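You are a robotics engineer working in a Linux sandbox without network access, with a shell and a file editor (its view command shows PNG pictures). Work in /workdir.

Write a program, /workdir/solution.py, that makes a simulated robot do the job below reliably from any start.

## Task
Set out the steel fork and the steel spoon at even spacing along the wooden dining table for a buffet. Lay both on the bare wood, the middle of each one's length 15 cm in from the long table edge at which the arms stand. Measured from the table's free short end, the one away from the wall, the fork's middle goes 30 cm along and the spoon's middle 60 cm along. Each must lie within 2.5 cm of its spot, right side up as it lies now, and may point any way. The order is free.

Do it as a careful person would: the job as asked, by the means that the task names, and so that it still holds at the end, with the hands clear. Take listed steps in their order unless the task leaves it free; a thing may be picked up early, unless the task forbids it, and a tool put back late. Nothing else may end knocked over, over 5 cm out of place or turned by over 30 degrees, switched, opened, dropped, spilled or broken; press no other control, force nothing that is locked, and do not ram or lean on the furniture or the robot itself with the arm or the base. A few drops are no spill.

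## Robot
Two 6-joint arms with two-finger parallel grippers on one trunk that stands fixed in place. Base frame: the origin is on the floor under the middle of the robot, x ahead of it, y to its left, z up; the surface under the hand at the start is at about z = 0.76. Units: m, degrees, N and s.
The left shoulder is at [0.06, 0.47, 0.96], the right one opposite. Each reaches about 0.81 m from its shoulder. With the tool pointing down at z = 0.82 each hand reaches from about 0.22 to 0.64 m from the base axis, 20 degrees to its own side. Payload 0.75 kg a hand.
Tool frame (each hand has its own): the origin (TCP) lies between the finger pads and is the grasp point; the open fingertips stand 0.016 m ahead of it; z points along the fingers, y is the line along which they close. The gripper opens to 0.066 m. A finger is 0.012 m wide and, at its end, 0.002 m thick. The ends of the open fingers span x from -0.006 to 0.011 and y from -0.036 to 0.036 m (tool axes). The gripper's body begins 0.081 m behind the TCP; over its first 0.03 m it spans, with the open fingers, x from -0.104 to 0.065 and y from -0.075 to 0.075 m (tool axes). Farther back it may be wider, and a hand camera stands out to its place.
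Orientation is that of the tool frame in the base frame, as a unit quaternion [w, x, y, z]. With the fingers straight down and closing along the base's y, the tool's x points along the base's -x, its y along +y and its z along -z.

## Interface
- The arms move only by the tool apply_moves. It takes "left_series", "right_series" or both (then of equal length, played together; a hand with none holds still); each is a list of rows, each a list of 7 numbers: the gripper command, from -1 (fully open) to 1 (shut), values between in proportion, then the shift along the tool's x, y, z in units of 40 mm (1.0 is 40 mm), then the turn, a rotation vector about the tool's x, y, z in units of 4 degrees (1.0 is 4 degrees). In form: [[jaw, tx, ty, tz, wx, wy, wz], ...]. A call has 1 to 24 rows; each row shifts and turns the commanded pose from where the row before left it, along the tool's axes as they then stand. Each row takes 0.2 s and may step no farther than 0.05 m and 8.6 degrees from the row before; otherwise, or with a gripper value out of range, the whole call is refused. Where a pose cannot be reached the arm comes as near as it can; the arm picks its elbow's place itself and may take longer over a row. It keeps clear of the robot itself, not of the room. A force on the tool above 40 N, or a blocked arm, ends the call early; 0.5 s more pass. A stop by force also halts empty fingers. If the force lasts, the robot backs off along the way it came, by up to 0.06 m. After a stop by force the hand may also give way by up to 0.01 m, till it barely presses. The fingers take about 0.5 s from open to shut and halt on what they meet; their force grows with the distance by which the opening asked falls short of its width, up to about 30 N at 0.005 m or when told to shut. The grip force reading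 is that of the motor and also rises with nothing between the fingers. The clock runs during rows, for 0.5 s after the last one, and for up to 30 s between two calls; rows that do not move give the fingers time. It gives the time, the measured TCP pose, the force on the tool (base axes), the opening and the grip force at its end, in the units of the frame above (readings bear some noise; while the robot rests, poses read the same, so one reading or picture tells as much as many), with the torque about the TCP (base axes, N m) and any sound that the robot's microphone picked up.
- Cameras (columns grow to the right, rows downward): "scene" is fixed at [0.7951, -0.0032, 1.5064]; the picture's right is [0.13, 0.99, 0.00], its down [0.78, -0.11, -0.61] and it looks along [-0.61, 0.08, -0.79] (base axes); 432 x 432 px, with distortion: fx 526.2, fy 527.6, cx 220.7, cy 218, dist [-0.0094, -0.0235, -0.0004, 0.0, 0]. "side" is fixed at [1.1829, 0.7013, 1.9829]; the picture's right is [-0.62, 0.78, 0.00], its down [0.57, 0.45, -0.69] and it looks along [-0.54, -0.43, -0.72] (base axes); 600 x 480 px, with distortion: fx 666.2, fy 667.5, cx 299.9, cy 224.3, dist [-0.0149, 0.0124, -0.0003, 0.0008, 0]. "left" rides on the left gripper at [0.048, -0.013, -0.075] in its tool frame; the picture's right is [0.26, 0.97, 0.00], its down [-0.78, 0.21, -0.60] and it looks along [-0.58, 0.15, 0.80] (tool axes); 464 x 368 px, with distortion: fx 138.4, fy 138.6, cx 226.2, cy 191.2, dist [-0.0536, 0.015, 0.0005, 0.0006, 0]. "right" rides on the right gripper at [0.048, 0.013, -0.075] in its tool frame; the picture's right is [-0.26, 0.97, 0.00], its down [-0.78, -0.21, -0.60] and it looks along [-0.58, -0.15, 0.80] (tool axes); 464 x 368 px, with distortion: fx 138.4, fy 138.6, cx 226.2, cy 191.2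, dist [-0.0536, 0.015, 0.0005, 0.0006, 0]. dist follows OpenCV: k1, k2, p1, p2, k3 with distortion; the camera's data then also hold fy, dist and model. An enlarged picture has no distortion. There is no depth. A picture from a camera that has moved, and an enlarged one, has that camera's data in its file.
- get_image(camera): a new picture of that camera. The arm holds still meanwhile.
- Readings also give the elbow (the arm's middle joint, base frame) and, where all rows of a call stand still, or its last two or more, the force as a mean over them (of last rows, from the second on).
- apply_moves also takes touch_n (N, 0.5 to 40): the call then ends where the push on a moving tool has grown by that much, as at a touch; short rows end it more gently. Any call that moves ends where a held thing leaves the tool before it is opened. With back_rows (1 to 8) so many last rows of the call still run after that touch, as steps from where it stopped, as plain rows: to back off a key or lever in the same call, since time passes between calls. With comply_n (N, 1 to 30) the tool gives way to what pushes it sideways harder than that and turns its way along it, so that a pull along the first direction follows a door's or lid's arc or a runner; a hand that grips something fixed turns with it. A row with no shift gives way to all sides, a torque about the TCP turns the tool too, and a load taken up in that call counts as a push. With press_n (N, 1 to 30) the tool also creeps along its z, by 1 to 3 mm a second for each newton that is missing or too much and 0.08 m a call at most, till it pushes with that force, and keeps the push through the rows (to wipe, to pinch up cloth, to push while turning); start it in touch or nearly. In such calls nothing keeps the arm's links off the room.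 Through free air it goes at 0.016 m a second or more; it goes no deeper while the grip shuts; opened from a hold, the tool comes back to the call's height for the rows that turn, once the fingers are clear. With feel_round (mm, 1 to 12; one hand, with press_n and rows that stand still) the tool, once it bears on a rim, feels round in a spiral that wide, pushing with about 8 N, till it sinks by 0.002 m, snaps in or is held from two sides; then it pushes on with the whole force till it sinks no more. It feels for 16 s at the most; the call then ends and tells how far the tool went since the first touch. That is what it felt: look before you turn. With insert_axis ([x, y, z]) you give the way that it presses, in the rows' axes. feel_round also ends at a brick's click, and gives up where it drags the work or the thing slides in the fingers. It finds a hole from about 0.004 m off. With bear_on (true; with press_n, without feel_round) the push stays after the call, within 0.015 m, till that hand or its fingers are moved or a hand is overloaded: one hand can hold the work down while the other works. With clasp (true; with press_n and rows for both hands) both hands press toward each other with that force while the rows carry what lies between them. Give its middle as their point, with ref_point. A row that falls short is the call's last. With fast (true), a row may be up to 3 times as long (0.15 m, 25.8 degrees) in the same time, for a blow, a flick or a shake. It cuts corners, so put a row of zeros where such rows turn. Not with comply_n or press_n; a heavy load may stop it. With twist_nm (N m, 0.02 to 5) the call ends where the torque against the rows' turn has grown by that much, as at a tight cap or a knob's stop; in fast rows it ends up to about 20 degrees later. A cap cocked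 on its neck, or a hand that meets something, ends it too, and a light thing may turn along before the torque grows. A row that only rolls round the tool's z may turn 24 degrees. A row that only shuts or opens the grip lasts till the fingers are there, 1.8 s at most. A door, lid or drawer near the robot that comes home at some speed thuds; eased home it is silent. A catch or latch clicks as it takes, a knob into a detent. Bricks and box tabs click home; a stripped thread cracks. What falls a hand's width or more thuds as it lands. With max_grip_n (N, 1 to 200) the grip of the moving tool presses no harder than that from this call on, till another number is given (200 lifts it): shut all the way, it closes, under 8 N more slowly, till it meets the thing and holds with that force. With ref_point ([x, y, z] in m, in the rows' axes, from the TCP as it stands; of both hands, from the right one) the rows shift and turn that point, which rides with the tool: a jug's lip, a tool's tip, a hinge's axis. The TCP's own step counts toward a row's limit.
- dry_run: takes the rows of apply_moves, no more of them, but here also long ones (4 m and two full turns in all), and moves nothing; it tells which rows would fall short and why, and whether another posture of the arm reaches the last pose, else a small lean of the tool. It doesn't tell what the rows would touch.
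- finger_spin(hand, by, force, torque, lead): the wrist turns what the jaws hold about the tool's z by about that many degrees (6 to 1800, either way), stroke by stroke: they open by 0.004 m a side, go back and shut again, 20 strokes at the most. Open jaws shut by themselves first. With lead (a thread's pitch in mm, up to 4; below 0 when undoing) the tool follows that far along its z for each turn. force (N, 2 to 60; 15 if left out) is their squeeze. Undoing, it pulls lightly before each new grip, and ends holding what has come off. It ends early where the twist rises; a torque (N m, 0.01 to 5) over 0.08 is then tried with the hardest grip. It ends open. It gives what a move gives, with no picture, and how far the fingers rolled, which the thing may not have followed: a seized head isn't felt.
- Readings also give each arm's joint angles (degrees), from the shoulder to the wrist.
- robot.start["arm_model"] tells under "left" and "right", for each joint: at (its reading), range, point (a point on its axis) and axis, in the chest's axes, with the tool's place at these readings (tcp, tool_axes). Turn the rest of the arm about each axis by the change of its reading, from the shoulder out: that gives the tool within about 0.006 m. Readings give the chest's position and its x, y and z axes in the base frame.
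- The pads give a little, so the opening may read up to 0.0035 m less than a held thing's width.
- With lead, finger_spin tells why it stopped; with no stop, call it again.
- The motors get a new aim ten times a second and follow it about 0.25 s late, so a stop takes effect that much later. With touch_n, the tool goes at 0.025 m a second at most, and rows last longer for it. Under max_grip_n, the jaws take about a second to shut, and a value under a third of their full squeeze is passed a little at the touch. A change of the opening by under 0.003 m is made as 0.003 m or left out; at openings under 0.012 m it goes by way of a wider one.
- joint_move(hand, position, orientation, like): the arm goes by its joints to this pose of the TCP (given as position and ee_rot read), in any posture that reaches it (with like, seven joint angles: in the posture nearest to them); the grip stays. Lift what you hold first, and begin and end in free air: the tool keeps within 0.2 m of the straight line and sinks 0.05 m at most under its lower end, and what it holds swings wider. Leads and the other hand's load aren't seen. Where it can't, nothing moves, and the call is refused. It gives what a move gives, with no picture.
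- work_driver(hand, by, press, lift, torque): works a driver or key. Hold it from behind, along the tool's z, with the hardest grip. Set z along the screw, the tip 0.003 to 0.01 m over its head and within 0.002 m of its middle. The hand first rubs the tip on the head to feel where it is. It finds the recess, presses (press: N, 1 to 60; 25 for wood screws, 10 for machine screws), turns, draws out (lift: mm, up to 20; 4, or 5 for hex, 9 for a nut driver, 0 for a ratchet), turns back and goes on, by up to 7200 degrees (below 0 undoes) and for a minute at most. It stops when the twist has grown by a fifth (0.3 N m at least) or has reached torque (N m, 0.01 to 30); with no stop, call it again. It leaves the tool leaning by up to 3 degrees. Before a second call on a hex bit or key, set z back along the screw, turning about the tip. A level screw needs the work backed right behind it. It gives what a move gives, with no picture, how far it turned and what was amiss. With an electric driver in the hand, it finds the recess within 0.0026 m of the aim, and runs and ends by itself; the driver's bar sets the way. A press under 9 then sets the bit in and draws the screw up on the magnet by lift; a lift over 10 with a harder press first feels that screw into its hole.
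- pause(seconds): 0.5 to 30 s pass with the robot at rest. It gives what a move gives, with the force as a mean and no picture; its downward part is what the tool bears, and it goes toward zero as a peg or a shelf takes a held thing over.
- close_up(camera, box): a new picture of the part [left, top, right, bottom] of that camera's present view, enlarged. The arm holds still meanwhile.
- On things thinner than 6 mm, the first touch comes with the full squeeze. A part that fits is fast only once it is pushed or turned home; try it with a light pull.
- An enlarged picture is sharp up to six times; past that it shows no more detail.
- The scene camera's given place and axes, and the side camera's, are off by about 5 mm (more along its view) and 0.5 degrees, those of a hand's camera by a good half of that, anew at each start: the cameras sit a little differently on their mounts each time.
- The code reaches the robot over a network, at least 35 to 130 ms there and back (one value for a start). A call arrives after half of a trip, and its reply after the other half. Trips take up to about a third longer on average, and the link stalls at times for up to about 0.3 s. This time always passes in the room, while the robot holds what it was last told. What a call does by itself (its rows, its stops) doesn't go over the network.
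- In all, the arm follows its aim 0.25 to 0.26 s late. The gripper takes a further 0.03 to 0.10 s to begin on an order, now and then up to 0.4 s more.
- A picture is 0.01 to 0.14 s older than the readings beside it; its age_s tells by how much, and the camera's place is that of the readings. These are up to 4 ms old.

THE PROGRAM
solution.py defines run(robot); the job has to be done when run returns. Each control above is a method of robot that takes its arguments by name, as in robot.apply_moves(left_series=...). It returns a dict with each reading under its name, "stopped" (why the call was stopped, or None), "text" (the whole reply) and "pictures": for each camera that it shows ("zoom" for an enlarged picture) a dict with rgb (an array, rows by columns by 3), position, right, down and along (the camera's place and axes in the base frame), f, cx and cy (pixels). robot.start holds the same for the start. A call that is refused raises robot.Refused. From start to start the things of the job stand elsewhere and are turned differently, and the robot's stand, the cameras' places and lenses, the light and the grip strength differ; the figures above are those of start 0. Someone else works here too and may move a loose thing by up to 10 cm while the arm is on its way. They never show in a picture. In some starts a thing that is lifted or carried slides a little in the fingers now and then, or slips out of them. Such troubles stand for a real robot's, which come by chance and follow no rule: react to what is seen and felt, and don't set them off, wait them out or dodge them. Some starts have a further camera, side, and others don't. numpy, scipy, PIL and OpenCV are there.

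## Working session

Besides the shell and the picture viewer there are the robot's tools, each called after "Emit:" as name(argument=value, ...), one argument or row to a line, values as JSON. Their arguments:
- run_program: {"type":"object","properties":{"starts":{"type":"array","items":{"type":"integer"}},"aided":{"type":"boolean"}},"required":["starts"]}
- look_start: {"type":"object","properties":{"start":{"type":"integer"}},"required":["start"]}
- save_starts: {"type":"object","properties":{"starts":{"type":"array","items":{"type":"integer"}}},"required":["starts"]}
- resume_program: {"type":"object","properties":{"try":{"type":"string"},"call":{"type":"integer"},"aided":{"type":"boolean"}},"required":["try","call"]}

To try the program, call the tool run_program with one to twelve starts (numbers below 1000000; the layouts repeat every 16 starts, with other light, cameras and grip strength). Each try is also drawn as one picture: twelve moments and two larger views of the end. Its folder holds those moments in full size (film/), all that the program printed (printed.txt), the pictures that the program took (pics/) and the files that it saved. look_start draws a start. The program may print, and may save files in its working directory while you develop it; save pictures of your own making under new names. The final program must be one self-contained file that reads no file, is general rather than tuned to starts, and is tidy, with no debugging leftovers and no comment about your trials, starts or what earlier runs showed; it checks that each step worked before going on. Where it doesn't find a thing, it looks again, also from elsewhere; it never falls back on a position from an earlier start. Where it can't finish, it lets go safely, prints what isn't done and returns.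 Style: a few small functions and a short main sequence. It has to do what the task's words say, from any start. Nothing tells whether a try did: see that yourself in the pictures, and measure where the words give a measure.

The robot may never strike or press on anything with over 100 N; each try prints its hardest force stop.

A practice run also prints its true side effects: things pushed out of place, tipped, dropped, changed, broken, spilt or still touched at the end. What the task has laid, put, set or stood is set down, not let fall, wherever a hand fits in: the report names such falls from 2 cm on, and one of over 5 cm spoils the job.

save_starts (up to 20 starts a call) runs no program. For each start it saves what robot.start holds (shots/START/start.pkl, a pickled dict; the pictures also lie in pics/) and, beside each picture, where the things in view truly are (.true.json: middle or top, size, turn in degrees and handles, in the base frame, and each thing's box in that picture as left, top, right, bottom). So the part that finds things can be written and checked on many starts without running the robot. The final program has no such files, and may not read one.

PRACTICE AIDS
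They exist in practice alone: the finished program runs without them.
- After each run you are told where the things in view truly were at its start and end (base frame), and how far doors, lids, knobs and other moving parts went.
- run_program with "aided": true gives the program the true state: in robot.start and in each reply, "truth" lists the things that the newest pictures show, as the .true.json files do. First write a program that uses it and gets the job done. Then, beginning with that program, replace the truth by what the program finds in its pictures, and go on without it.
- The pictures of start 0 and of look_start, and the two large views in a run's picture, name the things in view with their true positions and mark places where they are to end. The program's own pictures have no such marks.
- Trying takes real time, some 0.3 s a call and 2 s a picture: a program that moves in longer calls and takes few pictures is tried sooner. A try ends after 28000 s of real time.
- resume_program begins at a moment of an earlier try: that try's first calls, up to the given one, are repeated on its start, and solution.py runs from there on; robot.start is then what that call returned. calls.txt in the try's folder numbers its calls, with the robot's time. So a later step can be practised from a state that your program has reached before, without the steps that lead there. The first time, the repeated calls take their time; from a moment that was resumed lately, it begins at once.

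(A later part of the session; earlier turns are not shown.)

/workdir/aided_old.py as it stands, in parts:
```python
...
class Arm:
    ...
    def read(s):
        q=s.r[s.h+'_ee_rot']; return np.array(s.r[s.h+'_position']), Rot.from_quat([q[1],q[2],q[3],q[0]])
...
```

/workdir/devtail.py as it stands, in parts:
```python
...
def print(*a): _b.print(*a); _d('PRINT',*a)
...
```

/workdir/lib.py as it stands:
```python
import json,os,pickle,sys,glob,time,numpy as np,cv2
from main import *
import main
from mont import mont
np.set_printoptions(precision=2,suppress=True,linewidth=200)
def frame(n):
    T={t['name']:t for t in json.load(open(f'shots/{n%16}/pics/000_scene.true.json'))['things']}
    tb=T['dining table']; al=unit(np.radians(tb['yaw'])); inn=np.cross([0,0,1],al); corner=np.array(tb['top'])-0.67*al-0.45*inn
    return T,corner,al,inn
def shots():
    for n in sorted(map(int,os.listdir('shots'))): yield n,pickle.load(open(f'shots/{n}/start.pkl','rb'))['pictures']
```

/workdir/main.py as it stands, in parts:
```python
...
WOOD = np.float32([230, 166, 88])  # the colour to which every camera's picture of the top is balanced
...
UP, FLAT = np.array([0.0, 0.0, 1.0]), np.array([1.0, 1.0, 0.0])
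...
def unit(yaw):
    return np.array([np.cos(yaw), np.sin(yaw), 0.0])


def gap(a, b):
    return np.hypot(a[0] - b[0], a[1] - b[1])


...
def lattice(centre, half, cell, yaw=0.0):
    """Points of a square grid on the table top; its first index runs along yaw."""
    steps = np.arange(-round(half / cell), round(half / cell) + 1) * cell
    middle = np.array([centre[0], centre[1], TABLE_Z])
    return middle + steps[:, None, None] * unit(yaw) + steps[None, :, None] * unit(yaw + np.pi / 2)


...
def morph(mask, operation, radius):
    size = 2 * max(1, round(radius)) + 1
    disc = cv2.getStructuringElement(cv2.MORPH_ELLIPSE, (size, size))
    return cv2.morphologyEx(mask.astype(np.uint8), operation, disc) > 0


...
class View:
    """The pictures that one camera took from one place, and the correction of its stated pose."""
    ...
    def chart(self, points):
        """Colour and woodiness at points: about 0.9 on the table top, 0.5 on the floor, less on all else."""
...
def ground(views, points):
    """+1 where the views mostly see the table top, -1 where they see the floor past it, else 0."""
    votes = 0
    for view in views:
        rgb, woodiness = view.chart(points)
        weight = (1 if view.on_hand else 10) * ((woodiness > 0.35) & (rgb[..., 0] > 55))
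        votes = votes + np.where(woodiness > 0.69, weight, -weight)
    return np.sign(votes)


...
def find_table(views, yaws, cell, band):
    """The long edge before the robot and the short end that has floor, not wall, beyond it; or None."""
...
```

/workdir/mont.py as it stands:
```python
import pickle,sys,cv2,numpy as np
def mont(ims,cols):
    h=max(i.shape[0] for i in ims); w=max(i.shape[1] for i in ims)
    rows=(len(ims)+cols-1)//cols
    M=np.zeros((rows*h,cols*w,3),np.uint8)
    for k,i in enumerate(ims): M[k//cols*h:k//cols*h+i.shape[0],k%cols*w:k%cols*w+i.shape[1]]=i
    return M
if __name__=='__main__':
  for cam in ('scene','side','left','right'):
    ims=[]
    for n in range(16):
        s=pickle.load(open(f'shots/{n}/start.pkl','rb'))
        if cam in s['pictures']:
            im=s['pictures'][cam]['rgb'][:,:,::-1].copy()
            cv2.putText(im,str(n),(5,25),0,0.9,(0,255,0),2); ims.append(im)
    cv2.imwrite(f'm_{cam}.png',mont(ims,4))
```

```bash
cd /workdir && grep -B5 -A1 "slipped" runs/020_start313/dbg.txt | cut -c1-150; grep find_items runs/020_start313/dbg.txt | sed 's/np.float64//g' | cut -c1-140; echo; grep -h -B1 -E "w 0.01[0-9]* (2|3|1[5-9])" runs/020_start30[49]/dbg.txt | cut -c1-120 | head -40
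```

```text
    right t 37.7 [0.343 0.019 0.777] err [-0.  2. 10.] lean 0 F [0.0, -0.3, 12.8] w 0.0366 1.9 
    right t 38.5 [0.343 0.019 0.777] err [-0.  2.  1.] lean 0 F [5.7, 10.3, 5.9] w 0.0364 1.4 
    right t 39.4 [0.343 0.018 0.778] err [-0.  2.  1.] lean 0 F [6.7, 13.1, 4.7] w 0.0128 31.3 
    right t 40.6 [0.34  0.011 0.794] err [ -4.  -6. -24.] lean 2 F [-1.1, -2.8, -7.3] w 0.0128 32.2 
    right t 42.9 [ 0.384 -0.091  0.794] err [0. 0. 0.] lean 2 F [3.9, 4.6, 0.9] w 0.0 21.8 FAIL stopped in row 6 (right hand): the held thing left the
PRINT Looking again: the spoon slipped as it was carried.
    left t 43.7 [0.301 0.42  1.099] err [0. 0. 0.] lean 0 F [0.8, 1.1, 0.8] w 0.066 0.0 
--
    left t 64.1 [0.494 0.046 0.774] err [ 3. -0. 11.] lean 7 F [-4.6, 5.5, 12.2] w 0.0364 1.5 
    left t 64.8 [0.494 0.046 0.774] err [ 3. -0.  1.] lean 7 F [19.3, -17.5, 6.4] w 0.0362 0.7 
    left t 65.8 [0.491 0.045 0.774] err [ 0. -2.  1.] lean 7 F [11.5, -11.3, 6.7] w 0.0132 31.5 
    left t 67.0 [0.485 0.052 0.78 ] err [ -6.   6. -30.] lean 5 F [1.7, -2.3, -8.8] w 0.0132 32.0 
    left t 69.7 [0.404 0.159 0.782] err [0. 0. 0.] lean 6 F [4.1, -2.9, 0.8] w 0.0 23.8 FAIL stopped in row 8 (left hand): the held thing left the too
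PRINT Looking again: the fork slipped as it was carried.
    left t 70.7 [0.404 0.159 0.782] err [ 0. -0.  0.] lean 6 F [-0.2, 0.9, 1.8] w 0.036 0.0 
--
    right t 90.7 [ 0.361 -0.047  0.777] err [-0. -0.  6.] lean 0 F [-7.5, -7.6, 11.6] w 0.0354 0.0 
    right t 91.4 [ 0.361 -0.047  0.777] err [-0. -0.  1.] lean 0 F [-7.0, -9.8, 6.8] w 0.0356 0.0 
    right t 92.4 [ 0.362 -0.047  0.777] err [1. 0. 1.] lean 0 F [0.3, 0.9, 6.2] w 0.0128 31.9 
    right t 93.6 [ 0.357 -0.054  0.792] err [ -4.  -7. -24.] lean 3 F [-3.1, -2.5, -7.8] w 0.0128 32.1 
    right t 95.8 [ 0.403 -0.133  0.786] err [0. 0. 0.] lean 2 F [4.8, 5.1, -0.2] w 0.0 24.8 FAIL stopped in row 5 (right hand): the held thing left th
PRINT Looking again: the spoon slipped as it was carried.
    left t 96.6 [0.3   0.422 1.097] err [0. 0. 0.] lean 6 F [2.0, 0.4, 1.6] w 0.066 0.1 
--
    left t 116.2 [0.427 0.13  0.775] err [1. 2. 7.] lean 0 F [-10.6, 10.4, 12.8] w 0.0352 0.1 
    left t 116.9 [0.427 0.13  0.775] err [0. 1. 1.] lean 0 F [-9.7, 10.4, 3.8] w 0.0356 0.1 
    left t 117.9 [0.427 0.13  0.775] err [1. 1. 1.] lean 0 F [-4.7, 6.4, 3.2] w 0.0132 32.2 
    left t 119.1 [0.422 0.135 0.79 ] err [ -5.   7. -21.] lean 3 F [-0.3, 1.9, -9.1] w 0.0132 32.4 
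    left t 121.0 [0.4   0.161 0.783] err [0. 0. 0.] lean 2 F [6.0, -5.5, -0.4] w 0.0 25.2 FAIL stopped in row 3 (left hand): the held thing left the t
PRINT Looking again: the fork slipped as it was carried.
    left t 122.0 [0.4   0.161 0.783] err [ 0.  0. -0.] lean 2 F [4.9, -3.7, 0.0] w 0.036 0.0 
find_items 2.1s {'fork': ((0.89), array([0.492, 0.048]), 270), 'spoon': ((0.88), array([0.34 , 0.011]), 359)}
find_items 0.9s {'spoon': ((0.87), array([0.341, 0.011]), 360)}
find_items 2.4s {'spoon': ((0.87), array([0.342, 0.011]), 360)}
find_items 3.0s {'fork': ((0.9), array([0.492, 0.048]), 270), 'spoon': ((0.88), array([ 0.357, -0.053]), 4)}
find_items 1.0s {'fork': ((0.89), array([0.491, 0.049]), 270)}
find_items 0.7s {'fork': ((0.87), array([0.491, 0.05 ]), 270)}
find_items 1.8s {'fork': ((0.9), array([0.427, 0.132]), 272), 'spoon': ((0.88), array([ 0.357, -0.053]), 4)}
find_items 1.0s {'spoon': ((0.9), array([ 0.359, -0.052]), 4)}
find_items 0.8s {'spoon': ((0.92), array([ 0.36 , -0.053]), 4)}
find_items 1.4s {'fork': ((0.9), array([0.427, 0.132]), 272), 'spoon': ((0.88), array([ 0.394, -0.142]), 8)}
find_items 1.0s {'fork': ((0.86), array([0.427, 0.133]), 272)}
find_items 0.8s {'fork': ((0.88), array([0.427, 0.133]), 272)}
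find_items 1.5s {'fork': ((0.89), array([0.401, 0.16 ]), 273), 'spoon': ((0.88), array([ 0.394, -0.142]), 8)}
find_items 1.1s {'fork': ((0.85), array([0.401, 0.161]), 273)}
find_items 1.5s {'fork': ((0.89), array([0.401, 0.16 ]), 273), 'spoon': ((0.88), array([ 0.394, -0.142]), 8)}
find_items 1.0s {'spoon': ((0.9), array([ 0.396, -0.142]), 8)}
find_items 1.4s {'fork': ((0.89), array([0.401, 0.16 ]), 273), 'spoon': ((0.88), array([ 0.394, -0.142]), 8)}

    right t 40.3 [ 0.367 -0.038  0.774] err [0. 2. 1.] lean 0 F [0.2, -0.4, -0.3] w 0.0359 0.1 
    right t 41.3 [ 0.366 -0.039  0.774] err [-0.  1.  1.] lean 0 F [-6.0, -7.8, 0.6] w 0.0129 33.2 
    right t 42.5 [ 0.362 -0.045  0.793] err [ -4.  -5. -17.] lean 2 F [-1.7, -2.4, -8.3] w 0.0129 33.0 
    right t 44.3 [ 0.404 -0.134  0.786] err [ -3.  -0. -10.] lean 2 F [14.1, 14.9, -6.6] w 0.0129 33.5 
    right t 45.9 [ 0.408 -0.13   0.78 ] err [2. 4. 8.] lean 1 F [3.6, 3.5, 5.4] w 0.0129 32.9 
    right t 46.7 [ 0.408 -0.13   0.777] err [2. 4. 8.] lean 1 F [4.0, 3.8, 4.7] w 0.0129 32.9 
    right t 47.5 [ 0.408 -0.13   0.775] err [ 2.  4. 10.] lean 1 F [3.6, 2.7, 7.6] w 0.0129 33.3 
    right t 48.4 [ 0.409 -0.13   0.775] err [ 2.  4. 13.] lean 1 F [1.3, 1.2, 11.4] w 0.0129 32.8 
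    right t 49.2 [ 0.409 -0.129  0.775] err [ 2.  4. 16.] lean 1 F [0.7, -1.2, 17.0] w 0.0129 33.2 
    right t 50.0 [ 0.407 -0.131  0.775] err [1. 3. 1.] lean 0 F [2.4, 3.3, 0.5] w 0.0129 33.5 
--
    left t 76.7 [0.488 0.208 0.776] err [ 3. -1.  1.] lean 0 F [0.9, 0.9, 2.1] w 0.0359 0.1 
    left t 77.7 [0.487 0.207 0.776] err [ 2. -1.  1.] lean 0 F [-0.4, 0.3, 2.3] w 0.0133 33.2 
    left t 78.9 [0.48  0.213 0.796] err [ -5.   4. -20.] lean 2 F [0.4, 0.2, -9.6] w 0.0133 32.7 
    left t 80.5 [0.404 0.174 0.79 ] err [  0.   4. -12.] lean 2 F [14.3, -10.8, -6.5] w 0.0133 32.5 
    left t 82.2 [0.408 0.169 0.784] err [ 4. -0.  7.] lean 0 F [-1.7, 1.2, 5.6] w 0.0133 33.1 
    left t 83.0 [0.409 0.169 0.782] err [ 5. -1.  8.] lean 1 F [0.6, 0.1, 5.6] w 0.0133 33.1 
    left t 83.8 [0.409 0.169 0.779] err [ 5. -1.  7.] lean 1 F [1.3, -0.3, 5.6] w 0.0133 33.2 
    left t 84.6 [0.408 0.169 0.776] err [ 4. -1.  7.] lean 0 F [-0.2, 1.3, 6.7] w 0.0133 32.9 
    left t 85.4 [0.408 0.169 0.776] err [ 5. -1. 10.] lean 1 F [-1.2, 1.5, 10.4] w 0.0133 33.3 
    left t 86.2 [0.409 0.168 0.776] err [ 5. -2. 13.] lean 1 F [-4.4, 3.7, 15.9] w 0.0133 32.7 
    left t 87.0 [0.409 0.168 0.776] err [ 5. -2.  1.] lean 1 F [4.7, -4.8, 1.4] w 0.0133 33.1 
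--
    left t 37.6 [0.549 0.603 0.777] err [ 3. -1.  1.] lean 0 F [-0.8, -0.9, 6.2] w 0.0361 0.1 
    left t 38.5 [0.548 0.604 0.777] err [2. 1. 1.] lean 0 F [-4.3, -0.8, 5.3] w 0.0129 24.8 
    left t 39.7 [0.54  0.601 0.799] err [ -7.  -2. -22.] lean 3 F [-3.3, -0.6, -8.6] w 0.0129 24.8 
    left t 42.1 [0.654 0.474 0.805] err [-1.  1. -2.] lean 3 F [-33.4, 0.6, 0.0] w 0.0129 24.8 
    left t 43.6 [0.656 0.473 0.784] err [ 0. -0.  1.] lean 4 F [-6.4, -0.1, 4.1] w 0.0129 25.4 
    left t 44.4 [0.657 0.473 0.782] err [ 1. -0.  2.] lean 4 F [5.0, 0.1, 4.0] w 0.0129 24.5 
    left t 45.2 [0.656 0.473 0.779] err [ 1. -0.  3.] lean 4 F [5.8, -0.9, 3.6] w 0.0129 24.6 
    left t 46.0 [0.657 0.473 0.778] err [ 1. -0.  4.] lean 4 F [0.9, 0.7, 4.9] w 0.0129 25.2 
    left t 46.8 [0.657 0.473 0.777] err [ 2. -0.  7.] lean 4 F [9.6, 0.7, 8.8] w 0.0129 25.1 
    left t 47.6 [0.657 0.473 0.777] err [ 2. -0.  9.] lean 4 F [-13.4, 1.1, 9.0] w 0.0129 25.5 
    left t 48.3 [0.657 0.473 0.777] err [ 2. -0.  1.] lean 4 F [-4.7, 0.8, 3.9] w 0.0129 24.7 
--
    left t 102.4 [0.534 0.738 0.777] err [ 2. -3.  1.] lean 0 F [-13.7, -7.8, 5.8] w 0.0353 0.1 
    left t 103.4 [0.534 0.739 0.777] err [ 2. -3.  1.] lean 0 F [-2.4, -0.7, 4.6] w 0.0134 25.0 
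    left t 104.5 [0.526 0.734 0.795] err [ -6.  -7. -26.] lean 3 F [-3.7, -1.7, -8.3] w 0.0134 25.5 
    left t 106.3 [0.445 0.685 0.794] err [ -2.  -3. -13.] lean 2 F [15.8, 9.6, -6.4] w 0.0134 25.0 
    left t 107.9 [0.45  0.687 0.788] err [ 3. -1.  5.] lean 1 F [2.7, 2.6, 5.2] w 0.0134 24.6 
```

```bash
cd /workdir && cat main.py devtail.py > solution.py && cat >> solution.py <<'EOF'
def PRE(robot):
    robot.start['pictures'].pop('side'); print('cameras',list(robot.start['pictures']))
EOF
```

```text
(no output)
```

Emit:
run_program(
  starts=[85,261,277,56,26,12,14,31,18,251],
)

```text
start 85: the program ran to its end; ended at 34 s after 45 calls; force stops 0; side effects: none; picture: runs/021_start85/film.png
truly, at the start (base frame, m): fork middle [0.597, 0.806, 0.762], turned -45.0 degrees; dining table top [0.919, 0.636, 0.76], turned -45.0 degrees; spoon middle [0.549, 0.604, 0.764], turned 45.0 degrees
truly, at the end (base frame, m): fork middle [0.597, 0.806, 0.762], turned -45.0 degrees; dining table top [0.919, 0.636, 0.76], turned -45.0 degrees; spoon middle [0.549, 0.604, 0.764], turned 45.0 degrees; radiator valve knob middle [0.556, -0.606, 0.88], turned to 0.0 degrees (shut 0.0, open 240.0)
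truly, parts that move: radiator valve knob turns from 0 (shut) to 240 (open) degrees: 0 at the start, 0 to 0 on the way, 0 at the end; dresser light switch turns from 0 (shut) to 16 (open) degrees: 16 at the start, 16 to 16 on the way, 16 at the end; table light switch turns from 0 (shut) to 16 (open) degrees: 16 at the start, 16 to 16 on the way, 16 at the end; sink light switch turns from 0 (shut) to 16 (open) degrees: 16 at the start, 16 to 16 on the way, 16 at the end; hob light switch turns from 0 (shut) to 16 (open) degrees: 16 at the start, 16 to 16 on the way, 16 at the end
cameras ['scene', 'right', 'left']
Not done: the table's edges were not found.

start 261: the program ran to its end; ended at 117 s after 113 calls; force stops 0; side effects: none; picture: runs/021_start261/film.png
truly, at the start (base frame, m): fork middle [0.597, 0.806, 0.762], turned -45.0 degrees; dining table top [0.919, 0.636, 0.76], turned -45.0 degrees; spoon middle [0.549, 0.604, 0.764], turned 45.0 degrees
truly, at the end (base frame, m): fork middle [0.449, 0.687, 0.762], turned -42.0 degrees; dining table top [0.919, 0.636, 0.76], turned -45.0 degrees; spoon middle [0.664, 0.474, 0.764], turned 45.0 degrees; radiator valve knob middle [0.556, -0.606, 0.88], turned to 0.0 degrees (shut 0.0, open 240.0)
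truly, parts that move: radiator valve knob turns from 0 (shut) to 240 (open) degrees: 0 at the start, 0 to 0 on the way, 0 at the end
cameras ['scene', 'right', 'left']
The fork and the spoon lie on their spots.

start 277: the program ran to its end; ended at 120 s after 116 calls; force stops 0; side effects: none; picture: runs/021_start277/film.png
truly, at the start (base frame, m): fork middle [0.597, 0.806, 0.762], turned -45.0 degrees; dining table top [0.919, 0.636, 0.76], turned -45.0 degrees; spoon middle [0.549, 0.604, 0.764], turned 45.0 degrees
truly, at the end (base frame, m): fork middle [0.454, 0.688, 0.762], turned -39.0 degrees; dining table top [0.919, 0.636, 0.76], turned -45.0 degrees; spoon middle [0.659, 0.477, 0.764], turned 44.0 degrees; radiator valve knob middle [0.556, -0.606, 0.88], turned to 0.0 degrees (shut 0.0, open 240.0)
truly, parts that move: radiator valve knob turns from 0 (shut) to 240 (open) degrees: 0 at the start, 0 to 0 on the way, 0 at the end
cameras ['scene', 'right', 'left']
The fork and the spoon lie on their spots.

start 56: the program ran to its end; ended at 91 s after 102 calls; force stops 0; side effects: none; picture: runs/021_start56/film.png
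truly, at the start (base frame, m): fork middle [0.443, 0.162, 0.762], turned -90.0 degrees; dining table top [0.65, -0.25, 0.76], turned -90.0 degrees; spoon middle [0.311, -0.102, 0.764], turned 0.0 degrees; coaster middle [0.67, -0.25, 0.763], turned -90.0 degrees; place mat middle [0.38, -0.53, 0.764], turned -90.0 degrees
truly, at the end (base frame, m): fork middle [0.357, 0.118, 0.762], turned -90.0 degrees; dining table top [0.65, -0.25, 0.76], turned -90.0 degrees; spoon middle [0.352, -0.18, 0.764], turned 0.0 degrees; place mat middle [0.38, -0.53, 0.764], turned -90.0 degrees
cameras ['scene', 'right', 'left']
The fork and the spoon lie on their spots.

start 26: the program ran to its end; ended at 124 s after 130 calls; force stops 0; side effects: none; picture: runs/021_start26/film.png
truly, at the start (base frame, m): fork middle [0.418, 0.215, 0.762], turned -90.0 degrees; dining table top [0.65, -0.25, 0.76], turned -90.0 degrees; spoon middle [0.305, -0.049, 0.764], turned 0.0 degrees; coaster middle [0.67, -0.25, 0.763], turned -90.0 degrees
truly, at the end (base frame, m): fork middle [0.355, 0.117, 0.762], turned -90.0 degrees; dining table top [0.65, -0.25, 0.76], turned -90.0 degrees; spoon middle [0.348, -0.183, 0.764], turned -2.0 degrees; place mat middle [0.38, -0.53, 0.764], turned -90.0 degrees
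cameras ['scene', 'right', 'left']
Looking again: the spoon slipped as it was lifted.
The fork and the spoon lie on their spots.

start 12: the program ran to its end; ended at 124 s after 129 calls; force stops 0; side effects: none; picture: runs/021_start12/film.png
truly, at the start (base frame, m): fork middle [0.414, 0.251, 0.762], turned -90.0 degrees; dining table top [0.7, -0.2, 0.76], turned -90.0 degrees; spoon middle [0.328, -0.005, 0.764], turned 0.0 degrees; coaster middle [0.72, -0.2, 0.763], turned -90.0 degrees; place mat middle [0.43, -0.48, 0.764], turned -90.0 degrees
truly, at the end (base frame, m): fork middle [0.403, 0.173, 0.762], turned -90.0 degrees; dining table top [0.7, -0.2, 0.76], turned -90.0 degrees; spoon middle [0.397, -0.129, 0.764], turned 1.0 degrees; place mat middle [0.43, -0.48, 0.764], turned -90.0 degrees
cameras ['scene', 'right', 'left']
The fork and the spoon lie on their spots.

start 14: the program ran to its end; ended at 38 s after 45 calls; force stops 0; side effects: none; picture: runs/021_start14/film.png
truly, at the start (base frame, m): fork middle [0.483, 0.143, 0.762], turned -90.0 degrees; dining table top [0.7, -0.25, 0.76], turned -90.0 degrees; spoon middle [0.396, -0.006, 0.764], turned 0.0 degrees; coaster middle [0.72, -0.25, 0.763], turned -90.0 degrees; place mat middle [0.43, -0.53, 0.764], turned -90.0 degrees
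truly, at the end (base frame, m): fork middle [0.483, 0.143, 0.762], turned -90.0 degrees; dining table top [0.7, -0.25, 0.76], turned -90.0 degrees; spoon middle [0.396, -0.006, 0.764], turned 0.0 degrees; place mat middle [0.43, -0.53, 0.764], turned -90.0 degrees
cameras ['scene', 'right', 'left']
Not done: the table's edges were not found.

start 31: the program ran to its end; ended at 94 s after 101 calls; force stops 0; side effects: none; picture: runs/021_start31/film.png
truly, at the start (base frame, m): fork middle [0.483, 0.112, 0.762], turned -90.0 degrees; dining table top [0.65, -0.25, 0.76], turned -90.0 degrees; spoon middle [0.41, -0.019, 0.764], turned 0.0 degrees; coaster middle [0.67, -0.25, 0.763], turned -90.0 degrees; place mat middle [0.38, -0.53, 0.764], turned -90.0 degrees
truly, at the end (base frame, m): fork middle [0.356, 0.117, 0.762], turned -92.0 degrees; dining table top [0.65, -0.25, 0.76], turned -90.0 degrees; spoon middle [0.351, -0.179, 0.764], turned -2.0 degrees; place mat middle [0.38, -0.53, 0.764], turned -90.0 degrees
cameras ['scene', 'right', 'left']
The fork and the spoon lie on their spots.

start 18: the program ran to its end; ended at 107 s after 110 calls; force stops 0; side effects: none; picture: runs/021_start18/film.png
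truly, at the start (base frame, m): fork middle [0.478, 0.099, 0.762], turned -90.0 degrees; dining table top [0.65, -0.25, 0.76], turned -90.0 degrees; spoon middle [0.467, -0.041, 0.764], turned 0.0 degrees; coaster middle [0.67, -0.25, 0.763], turned -90.0 degrees; place mat middle [0.38, -0.53, 0.764], turned -90.0 degrees
truly, at the end (base frame, m): fork middle [0.354, 0.119, 0.762], turned -90.0 degrees; dining table top [0.65, -0.25, 0.76], turned -90.0 degrees; spoon middle [0.353, -0.176, 0.764], turned -1.0 degrees; place mat middle [0.38, -0.53, 0.764], turned -90.0 degrees
cameras ['scene', 'right', 'left']
The fork and the spoon lie on their spots.

start 251: the program ran to its end; ended at 97 s after 101 calls; force stops 0; side effects: none; picture: runs/021_start251/film.png
truly, at the start (base frame, m): fork middle [0.531, 0.226, 0.762], turned -90.0 degrees; dining table top [0.65, -0.25, 0.76], turned -90.0 degrees; spoon middle [0.439, -0.019, 0.764], turned 0.0 degrees
truly, at the end (base frame, m): fork middle [0.352, 0.12, 0.762], turned -90.0 degrees; dining table top [0.65, -0.25, 0.76], turned -90.0 degrees; spoon middle [0.348, -0.173, 0.764], turned 0.0 degrees; place mat middle [0.38, -0.53, 0.764], turned -90.0 degrees
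cameras ['scene', 'right', 'left']
The fork and the spoon lie on their spots.
```

```bash
cd /workdir && grep -E "best_edge|align|survey" runs/021_start85/dbg.txt runs/021_start14/dbg.txt | cut -c1-150; cat > t24.py <<'EOF'
from lib import *
ims=[]
for f in sys.argv[1:]:
    n=int(f.split('start')[1]); L=pickle.load(open(f'runs/{f}/log.pkl','rb')); T,corner,al,inn=frame(n)
    V=[View(c,p) for c,p in L['start'].items()]+[View(l['camera'],l['plain'],l['enlarged']) for l in L['log'][:3]]
    pts=lattice((0.5,0.2),1.1,0.008)
    def draw(im):
        im=np.ascontiguousarray(im)
        P=[corner,corner+1.34*al,corner+1.34*al+0.9*inn,corner+0.9*inn]
        q=np.int32([((p-pts[0,0])[:2]/0.008)[::-1] for p in P]); cv2.polylines(im,[q],True,(0,255,0),1); return im[::-1,::-1]
    def col(s): return np.uint8(np.where(s[...,None]>0,(0,200,255),np.where(s[...,None]<0,(255,80,0),(0,0,0))))
    sel=V[3:]+V[2:3]
    ims+=[draw(np.uint8(np.clip(v.chart(pts)[0][...,::-1],0,255))) for v in sel]+[cv2.resize(V[3].plain['rgb'][...,::-1],(277,277))]
    ims+=[draw(col(ground([v],pts))) for v in sel]+[draw(col(ground(V,pts)))]
    print(f,[(v.camera,(WOOD/v.balance).round()) for v in V])
cv2.imwrite('v.png',mont(ims,5))
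EOF
python t24.py 021_start85 021_start14
```

```text
runs/021_start85/dbg.txt:best_edge 0.2s [ 0.631 45.     0.632]
runs/021_start85/dbg.txt:best_edge 0.0s [  0.153 135.     -0.896]
runs/021_start85/dbg.txt:best_edge 0.1s [ 0.589 45.     0.632]
runs/021_start85/dbg.txt:best_edge 0.0s [  0.153 135.     -0.896]
runs/021_start85/dbg.txt:best_edge 0.3s [ 0.546 45.     0.632]
runs/021_start85/dbg.txt:best_edge 0.0s [  0.188 135.     -0.872]
runs/021_start85/dbg.txt:align 6.1s (715, [('left', array([-2.7,  1. , -1.7]), array([-2.,  4., -1.])), ('left', array([-2.8,  0.6, -1.6]), array([-2.
runs/021_start85/dbg.txt:best_edge 1.5s [ 1.037 45.6    0.632]
runs/021_start85/dbg.txt:best_edge 0.0s [  0.133 -44.4    -0.337]
runs/021_start14/dbg.txt:best_edge 0.1s [0.864 1.5   0.248]
runs/021_start14/dbg.txt:best_edge 0.0s [  0.137 -88.5    -0.384]
runs/021_start14/dbg.txt:best_edge 0.0s [0.869 1.5   0.248]
runs/021_start14/dbg.txt:best_edge 0.0s [ 0.169 91.5   -0.92 ]
runs/021_start14/dbg.txt:best_edge 0.2s [0.882 1.5   0.248]
runs/021_start14/dbg.txt:best_edge 0.0s [ 0.182 91.5   -0.92 ]
runs/021_start14/dbg.txt:align 5.5s (220, [('right', array([ 6.2,  6.4, -5.8]), array([-3., -0.,  8.])), ('right', array([ 0.7, -0.6, -2.1]), array([ 
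runs/021_start14/dbg.txt:best_edge 1.2s [0.609 0.6   0.251]
runs/021_start14/dbg.txt:best_edge 0.0s [ 0.115 90.6   -0.913]
021_start85 [('scene', array([228., 157.,  86.], dtype=float32)), ('right', array([195., 141.,  75.], dtype=float32)), ('left', array([237., 177.,  99.], dtype=float32)), ('scene', array([228., 157.,  85.], dtype=float32)), ('left', array([223., 167.,  93.], dtype=float32)), ('right', array([195., 141.,  75.], dtype=float32))]
021_start14 [('scene', array([224., 172., 102.], dtype=float32)), ('right', array([234., 172.,  92.], dtype=float32)), ('left', array([254., 184.,  92.], dtype=float32)), ('scene', array([224., 171.,  98.], dtype=float32)), ('left', array([253., 183.,  94.], dtype=float32)), ('right', array([229., 167.,  93.], dtype=float32))]
```

View /workdir/v.png

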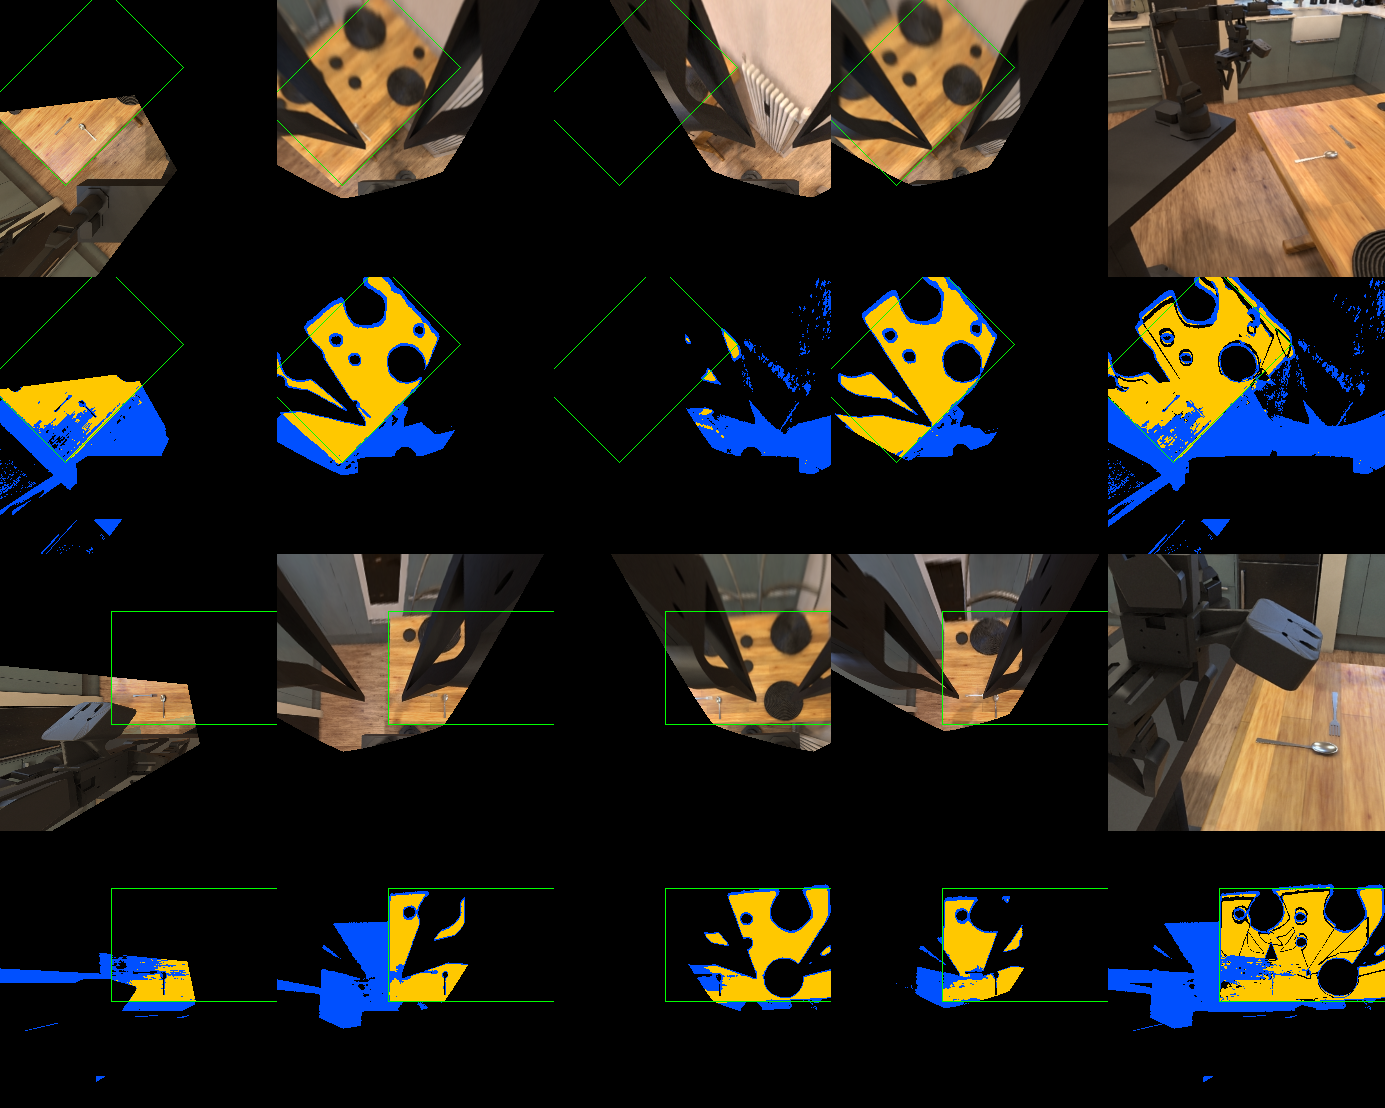

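```bash
cd /workdir && cat > t25.py <<'EOF'
from lib import *
TOP=[];FL=[]
for n,P in shots():
    T,corner,al,inn=frame(n)
    pts=lattice(corner+0.4*al+0.2*inn,0.7,0.012); a=(pts-corner)@al; i=(pts-corner)@inn
    for c,p in P.items():
        v=View(c,p); rgb,y=v.chart(pts); m=0.06 if v.on_hand else 0.03
        lit=morph(rgb[...,0]>85,cv2.MORPH_ERODE,2)
        for t in (T.get('fork'),T.get('spoon')):
            d=pts-t['centre']; u=unit(np.radians(t['yaw'])); lit&=~((abs(d@u)<0.09+m)&(abs(d@np.cross(UP,u))<0.01+m))
        top=lit&(a>m)&(a<0.72)&(i>m)&(i<0.38); fl=lit&(a<-m-0.01)&(a>-0.2)&(i>0)&(i<0.6)
        TOP.append(np.c_[rgb[top],y[top],np.full(top.sum(),n)]); FL.append(np.c_[rgb[fl],y[fl],np.full(fl.sum(),n)])
TOP=np.concatenate(TOP);FL=np.concatenate(FL)
pickle.dump((TOP,FL),open('tf.pkl','wb'))
ims=[]
for A in (TOP,FL):
  for k in (0,1,2):
    H=np.histogram2d(A[:,3],A[:,k],[np.linspace(0,1.3,131),np.linspace(0,300,151)])[0]
    im=cv2.applyColorMap(np.uint8(255*np.log1p(H)/np.log1p(H.max())),cv2.COLORMAP_JET)[::-1]
    im=cv2.resize(im,None,fx=3,fy=3,interpolation=0)
    for yv in (0.35,0.69): cv2.line(im,(0,int(390-yv*300)),(450,int(390-yv*300)),(255,255,255),1)
    for x in (100,150,200,250): cv2.line(im,(int(x*1.5),0),(int(x*1.5),390),(255,255,255),1)
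    ims.append(im)
cv2.imwrite('v.png',mont(ims,3))
g=TOP[(TOP[:,3]<0.69)&(TOP[:,3]>0.35)]; f=FL[(FL[:,3]>0.35)&(FL[:,3]<0.69)]
print(len(g)/len(TOP),(FL[:,3]>0.69).mean()); print(np.percentile(g[:,:4],[5,25,50,75,95],axis=0).T); print(np.percentile(f[:,:4],[5,25,50,75,95,99],axis=0).T)
EOF
python t25.py
```

```text
0.04346192694706958 0.00046123941620268175
[[157.02 182.51 199.25 214.96 236.37]
 [104.08 130.92 145.53 158.95 180.48]
 [ 60.16  87.7  101.18 115.27 136.47]
 [  0.42   0.55   0.63   0.67   0.69]]
[[129.79 145.88 156.52 169.12 191.39 209.17]
 [ 90.75 103.68 112.93 123.53 141.92 156.4 ]
 [ 60.2   71.56  79.54  88.31 105.52 119.83]
 [  0.41   0.47   0.5    0.54   0.6    0.64]]
```

View /workdir/v.png

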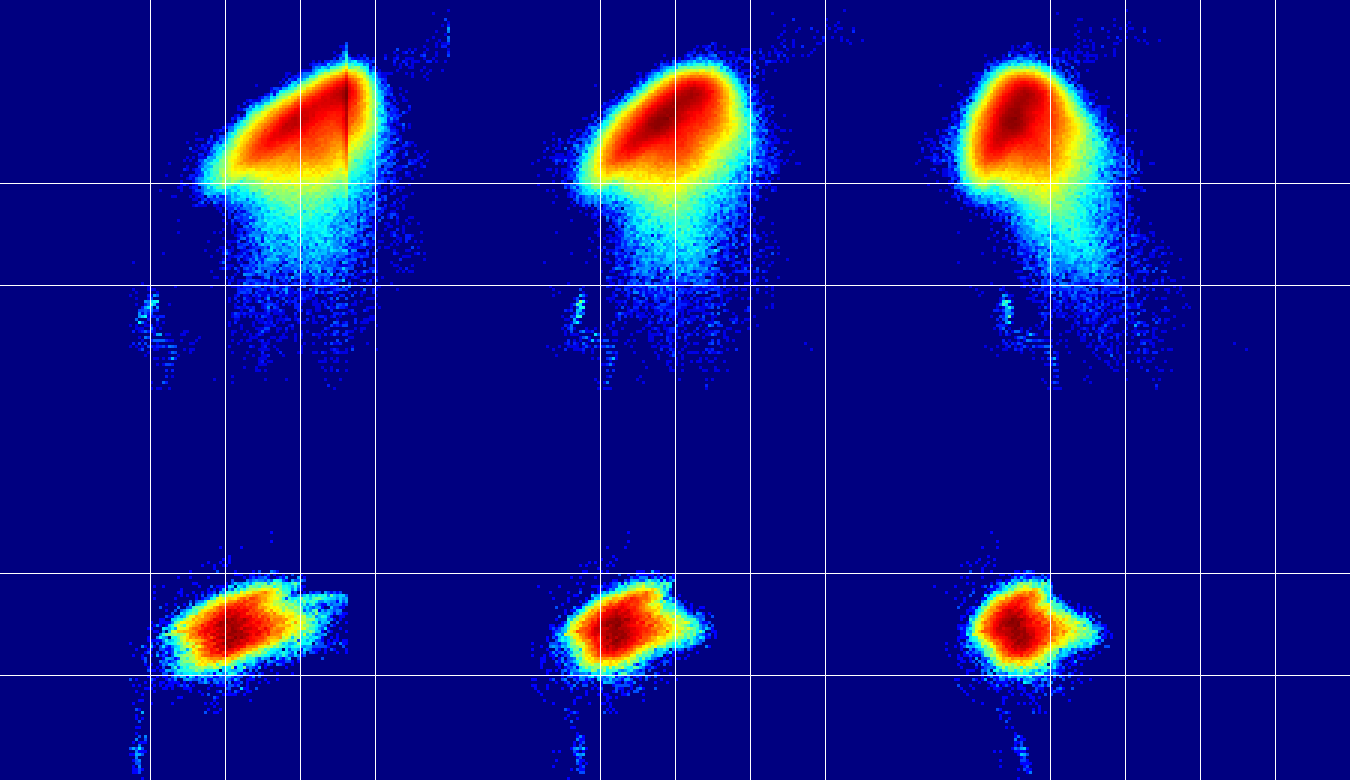

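```bash
cd /workdir && cat > t26.py <<'EOF'
from lib import *
import multiprocessing as mp
cv2.setNumThreads(1)
RULES={'w10':(10,1,999,0.69),'eq':(1,1,999,0.69),'top2':(1,2,999,0.69),'top3':(1,3,999,0.69),'eq185':(1,1,185,0.69),'top2_185':(1,2,185,0.69),'top3_185':(1,3,185,0.69),'top3_185_67':(1,3,185,0.67)}
def mk(fw,tw,rmax,th,cache):
    def ground(views,points):
        votes=0
        for v in views:
            k=(id(v),points.shape)
            if k not in cache: cache[k]=v.chart(points)
            rgb,y=cache[k]
            votes=votes+(1 if v.on_hand else fw)*(rgb[...,0]>55)*(tw*(y>th)-1*((y>0.35)&(y<=th)&(rgb[...,0]<rmax)))
        return np.sign(votes)
    return ground
LAST=[]
_be=main.best_edge
def be(*a,**k): r=_be(*a,**k); LAST.append(r.length); return r
main.best_edge=be
def one(f):
    if isinstance(f,int): n=f; V=[View(c,p) for c,p in pickle.load(open(f'shots/{n}/start.pkl','rb'))['pictures'].items()]
    else:
        n=int(f.split('start')[1].split('/')[0]); L=pickle.load(open(f,'rb')); k=4 if 'side' in L['start'] else 3
        V=[View(c,p) for c,p in L['start'].items()]+[View(l['camera'],l['plain'],l['enlarged']) for l in L['log'][:k]]
    T,corner,al,inn=frame(n); out=[]; cache={}
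    for r in RULES.values():
        main.ground=mk(*r,cache); o=[]
        for vs in (V,[v for v in V if v.camera!='side']):
            t=find_table(vs,np.radians(np.arange(-75,76,1.5)),cell=0.008,band=0.06)
            o.append((np.nan if t is None else gap(t.centre,corner+0.42*al+0.22*inn),LAST[-1]))
        out.append(o)
    return out
for src in (sorted(map(int,os.listdir('shots'))),sorted(glob.glob('runs/0[1-9]*/log.pkl'))):
    with mp.Pool(2) as p: A=np.array(p.map(one,src))
    print(len(src))
    for j,k in enumerate(RULES):
        print('%-12s'%k,*['| bad %2d'%(~(A[:,j,s,0]<0.08)).sum()+' err '+str(np.nanpercentile(A[:,j,s,0],[50,95]).round(3)*1000)+' endlen '+str(np.percentile(A[:,j,s,1],[0,5,50])) for s in (0,1)])
EOF
time python t26.py
```

```text
131
w10          | bad  2 err [11. 31.] endlen [0.13 0.21 0.34] | bad 14 err [16. 43.] endlen [0.02 0.17 0.29]
eq           | bad  1 err [14. 37.] endlen [0.17 0.21 0.33] | bad 12 err [19. 46.] endlen [0.02 0.18 0.27]
top2         | bad  1 err [12. 33.] endlen [0.2  0.22 0.35] | bad  8 err [17. 48.] endlen [0.17 0.19 0.3 ]
top3         | bad  1 err [14. 35.] endlen [0.21 0.23 0.35] | bad  8 err [17. 48.] endlen [0.17 0.2  0.3 ]
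eq185        | bad  0 err [13. 30.] endlen [0.19 0.24 0.35] | bad  8 err [16. 39.] endlen [0.06 0.21 0.3 ]
top2_185     | bad  1 err [12. 32.] endlen [0.14 0.25 0.35] | bad  9 err [15. 39.] endlen [0.07 0.21 0.3 ]
top3_185     | bad  1 err [14. 34.] endlen [0.14 0.25 0.35] | bad  9 err [15. 39.] endlen [0.07 0.21 0.3 ]
top3_185_67  | bad  1 err [12. 34.] endlen [0.11 0.25 0.36] | bad 10 err [15. 39.] endlen [0.06 0.22 0.3 ]
64
w10          | bad  2 err [15. 43.] endlen [0.14 0.21 0.43] | bad  3 err [19. 45.] endlen [0.14 0.2  0.41]
eq           | bad  0 err [14. 32.] endlen [0.22 0.25 0.42] | bad  0 err [18. 45.] endlen [0.24 0.26 0.4 ]
top2         | bad  0 err [16. 39.] endlen [0.28 0.32 0.45] | bad  0 err [18. 43.] endlen [0.31 0.32 0.44]
top3         | bad  0 err [17. 46.] endlen [0.33 0.34 0.45] | bad  0 err [19. 46.] endlen [0.31 0.33 0.45]
eq185        | bad  0 err [16. 31.] endlen [0.28 0.32 0.44] | bad  0 err [19. 45.] endlen [0.28 0.32 0.43]
top2_185     | bad  0 err [15. 39.] endlen [0.3  0.32 0.45] | bad  0 err [19. 45.] endlen [0.31 0.32 0.44]
top3_185     | bad  0 err [17. 44.] endlen [0.32 0.33 0.45] | bad  0 err [19. 46.] endlen [0.32 0.32 0.44]
top3_185_67  | bad  0 err [17. 47.] endlen [0.32 0.33 0.45] | bad  0 err [19. 47.] endlen [0.31 0.32 0.44]
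real	1m20.216s
user	2m28.603s
sys	0m2.137s
```

```bash
cd /workdir && cat > t27.py <<'EOF'
import re
src=open('t26.py').read().split('def one')[0]; exec(src)
def one(f):
    n=int(f.split('start')[1].split('/')[0]); L=pickle.load(open(f,'rb')); k=4 if 'side' in L['start'] else 3
    s=open(f.replace('log.pkl','dbg.txt')).read(); l=[x for x in s.split('\n') if x.startswith('find_items')]
    if not l or s.count('best_edge')!=4: return None
    d=eval(l[0].split('s ',2)[2],dict(np=np,array=np.array))
    V=[]
    for l in L['log'][k:k+3]: v=View(l['camera'],l['plain'],l['enlarged']); v.error=l['error']; V.append(v)
    T,corner,al,inn=frame(n); out=[]; cache={}; yaw=np.arctan2(inn[1],inn[0])
    for r in RULES.values():
        main.ground=mk(*r,cache)
        t=find_table(V,yaw+np.radians(np.arange(-3,3,0.1)),cell=0.003,band=0.02)
        if t is None: out.append([np.nan]*4+LAST[-2:]); continue
        e=[]
        for nm in ('fork','spoon'):
            a=np.r_[d[nm][1],0.76]-t.corner; b=np.array(T[nm]['centre'])-corner
            e+=[(a@t.along-b@al)*1000,(a@t.inward-b@inn)*1000]
        out.append(e+LAST[-2:])
    return out
with mp.Pool(2) as p: A=np.array([a for a in p.map(one,sorted(glob.glob('runs/0[1-9]*/log.pkl'))) if a])
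print(len(A))
for j,k in enumerate(RULES): print('%-12s'%k,'mean',np.nanmean(A[:,j,:4],0),'max',np.nanmax(abs(A[:,j,:4]),0),'len',np.percentile(A[:,j,4],[0,5]),np.percentile(A[:,j,5],[0,5,50]))
EOF
time python t27.py
```

```text
multiprocessing.pool.RemoteTraceback: 
"""
Traceback (most recent call last):
  File "/workdir/t27.py", line 17, in one
    a=np.r_[d[nm][1],0.76]-t.corner; b=np.array(T[nm]['centre'])-corner
            ~^^^^
KeyError: 'fork'
"""

The above exception was the direct cause of the following exception:

Traceback (most recent call last):
  File "/workdir/t27.py", line 21, in <module>
    with mp.Pool(2) as p: A=np.array([a for a in p.map(one,sorted(glob.glob('runs/0[1-9]*/log.pkl'))) if a])
                                                 ~~~~~^^^^^^^^^^^^^^^^^^^^^^^^^^^^^^^^^^^^^^^^^^^^^^^
KeyError: 'fork'

real	0m59.825s
user	1m52.009s
sys	0m1.216s
```

```bash
cd /workdir && sed -i "s/    V=\[\]$/    if len(d)<2: print('missing',f,list(d)); return None\n    V=[]/" t27.py && time python t27.py
```

```text
missing runs/021_start12/log.pkl ['spoon']
61
w10          mean [-0.16 -2.21  0.03 -3.63] max [4.37 5.72 4.78 7.99] len [0.68 0.73] [0.35 0.39 0.43]
eq           mean [-0.16 -2.21  0.03 -3.63] max [4.37 5.72 4.78 7.99] len [0.68 0.73] [0.35 0.39 0.43]
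top2         mean [ 1.3  -1.66  1.43 -3.2 ] max [5.47 5.18 6.64 6.55] len [0.69 0.77] [0.42 0.42 0.46]
top3         mean [ 1.45 -1.4   1.53 -3.03] max [5.   5.   6.64 6.29] len [0.69 0.78] [0.44 0.44 0.48]
eq185        mean [ 1.92 -1.79  2.05 -3.29] max [5.93 5.72 7.11 6.55] len [0.66 0.73] [0.29 0.4  0.45]
top2_185     mean [ 2.2  -1.24  2.3  -2.82] max [5.73 5.18 7.11 6.55] len [0.66 0.74] [0.3  0.4  0.46]
top3_185     mean [ 2.21 -1.04  2.27 -2.69] max [5.73 4.94 7.11 5.97] len [0.66 0.75] [0.3  0.4  0.46]
top3_185_67  mean [ 2.51 -0.75  2.54 -2.45] max [7.18 3.87 8.27 5.78] len [0.68 0.76] [0.3  0.4  0.46]
real	0m56.825s
user	1m46.446s
sys	0m1.387s
```

```bash
cd /workdir && python - <<'EOF'
s=open('main.py').read()
def rep(a,b):
    global s
    assert s.count(a)==1,a
    s=s.replace(a,b)
rep('''        weight = (1 if view.on_hand else 10) * ((woodiness > 0.35) & (rgb[..., 0] > 55))
        votes = votes + np.where(woodiness > 0.69, weight, -weight)
''','''        telling = (woodiness > 0.35) & (rgb[..., 0] > 55)
        votes = votes + telling * np.where(woodiness > 0.69, 2, -1)  # glare on the top passes for floor
''')
open('main.py','w').write(s)
EOF
cat main.py devtail.py > solution.py && cat >> solution.py <<'EOF'
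def PRE(robot):
    robot.start['pictures'].pop('side')
EOF
```

```text
(no output)
```

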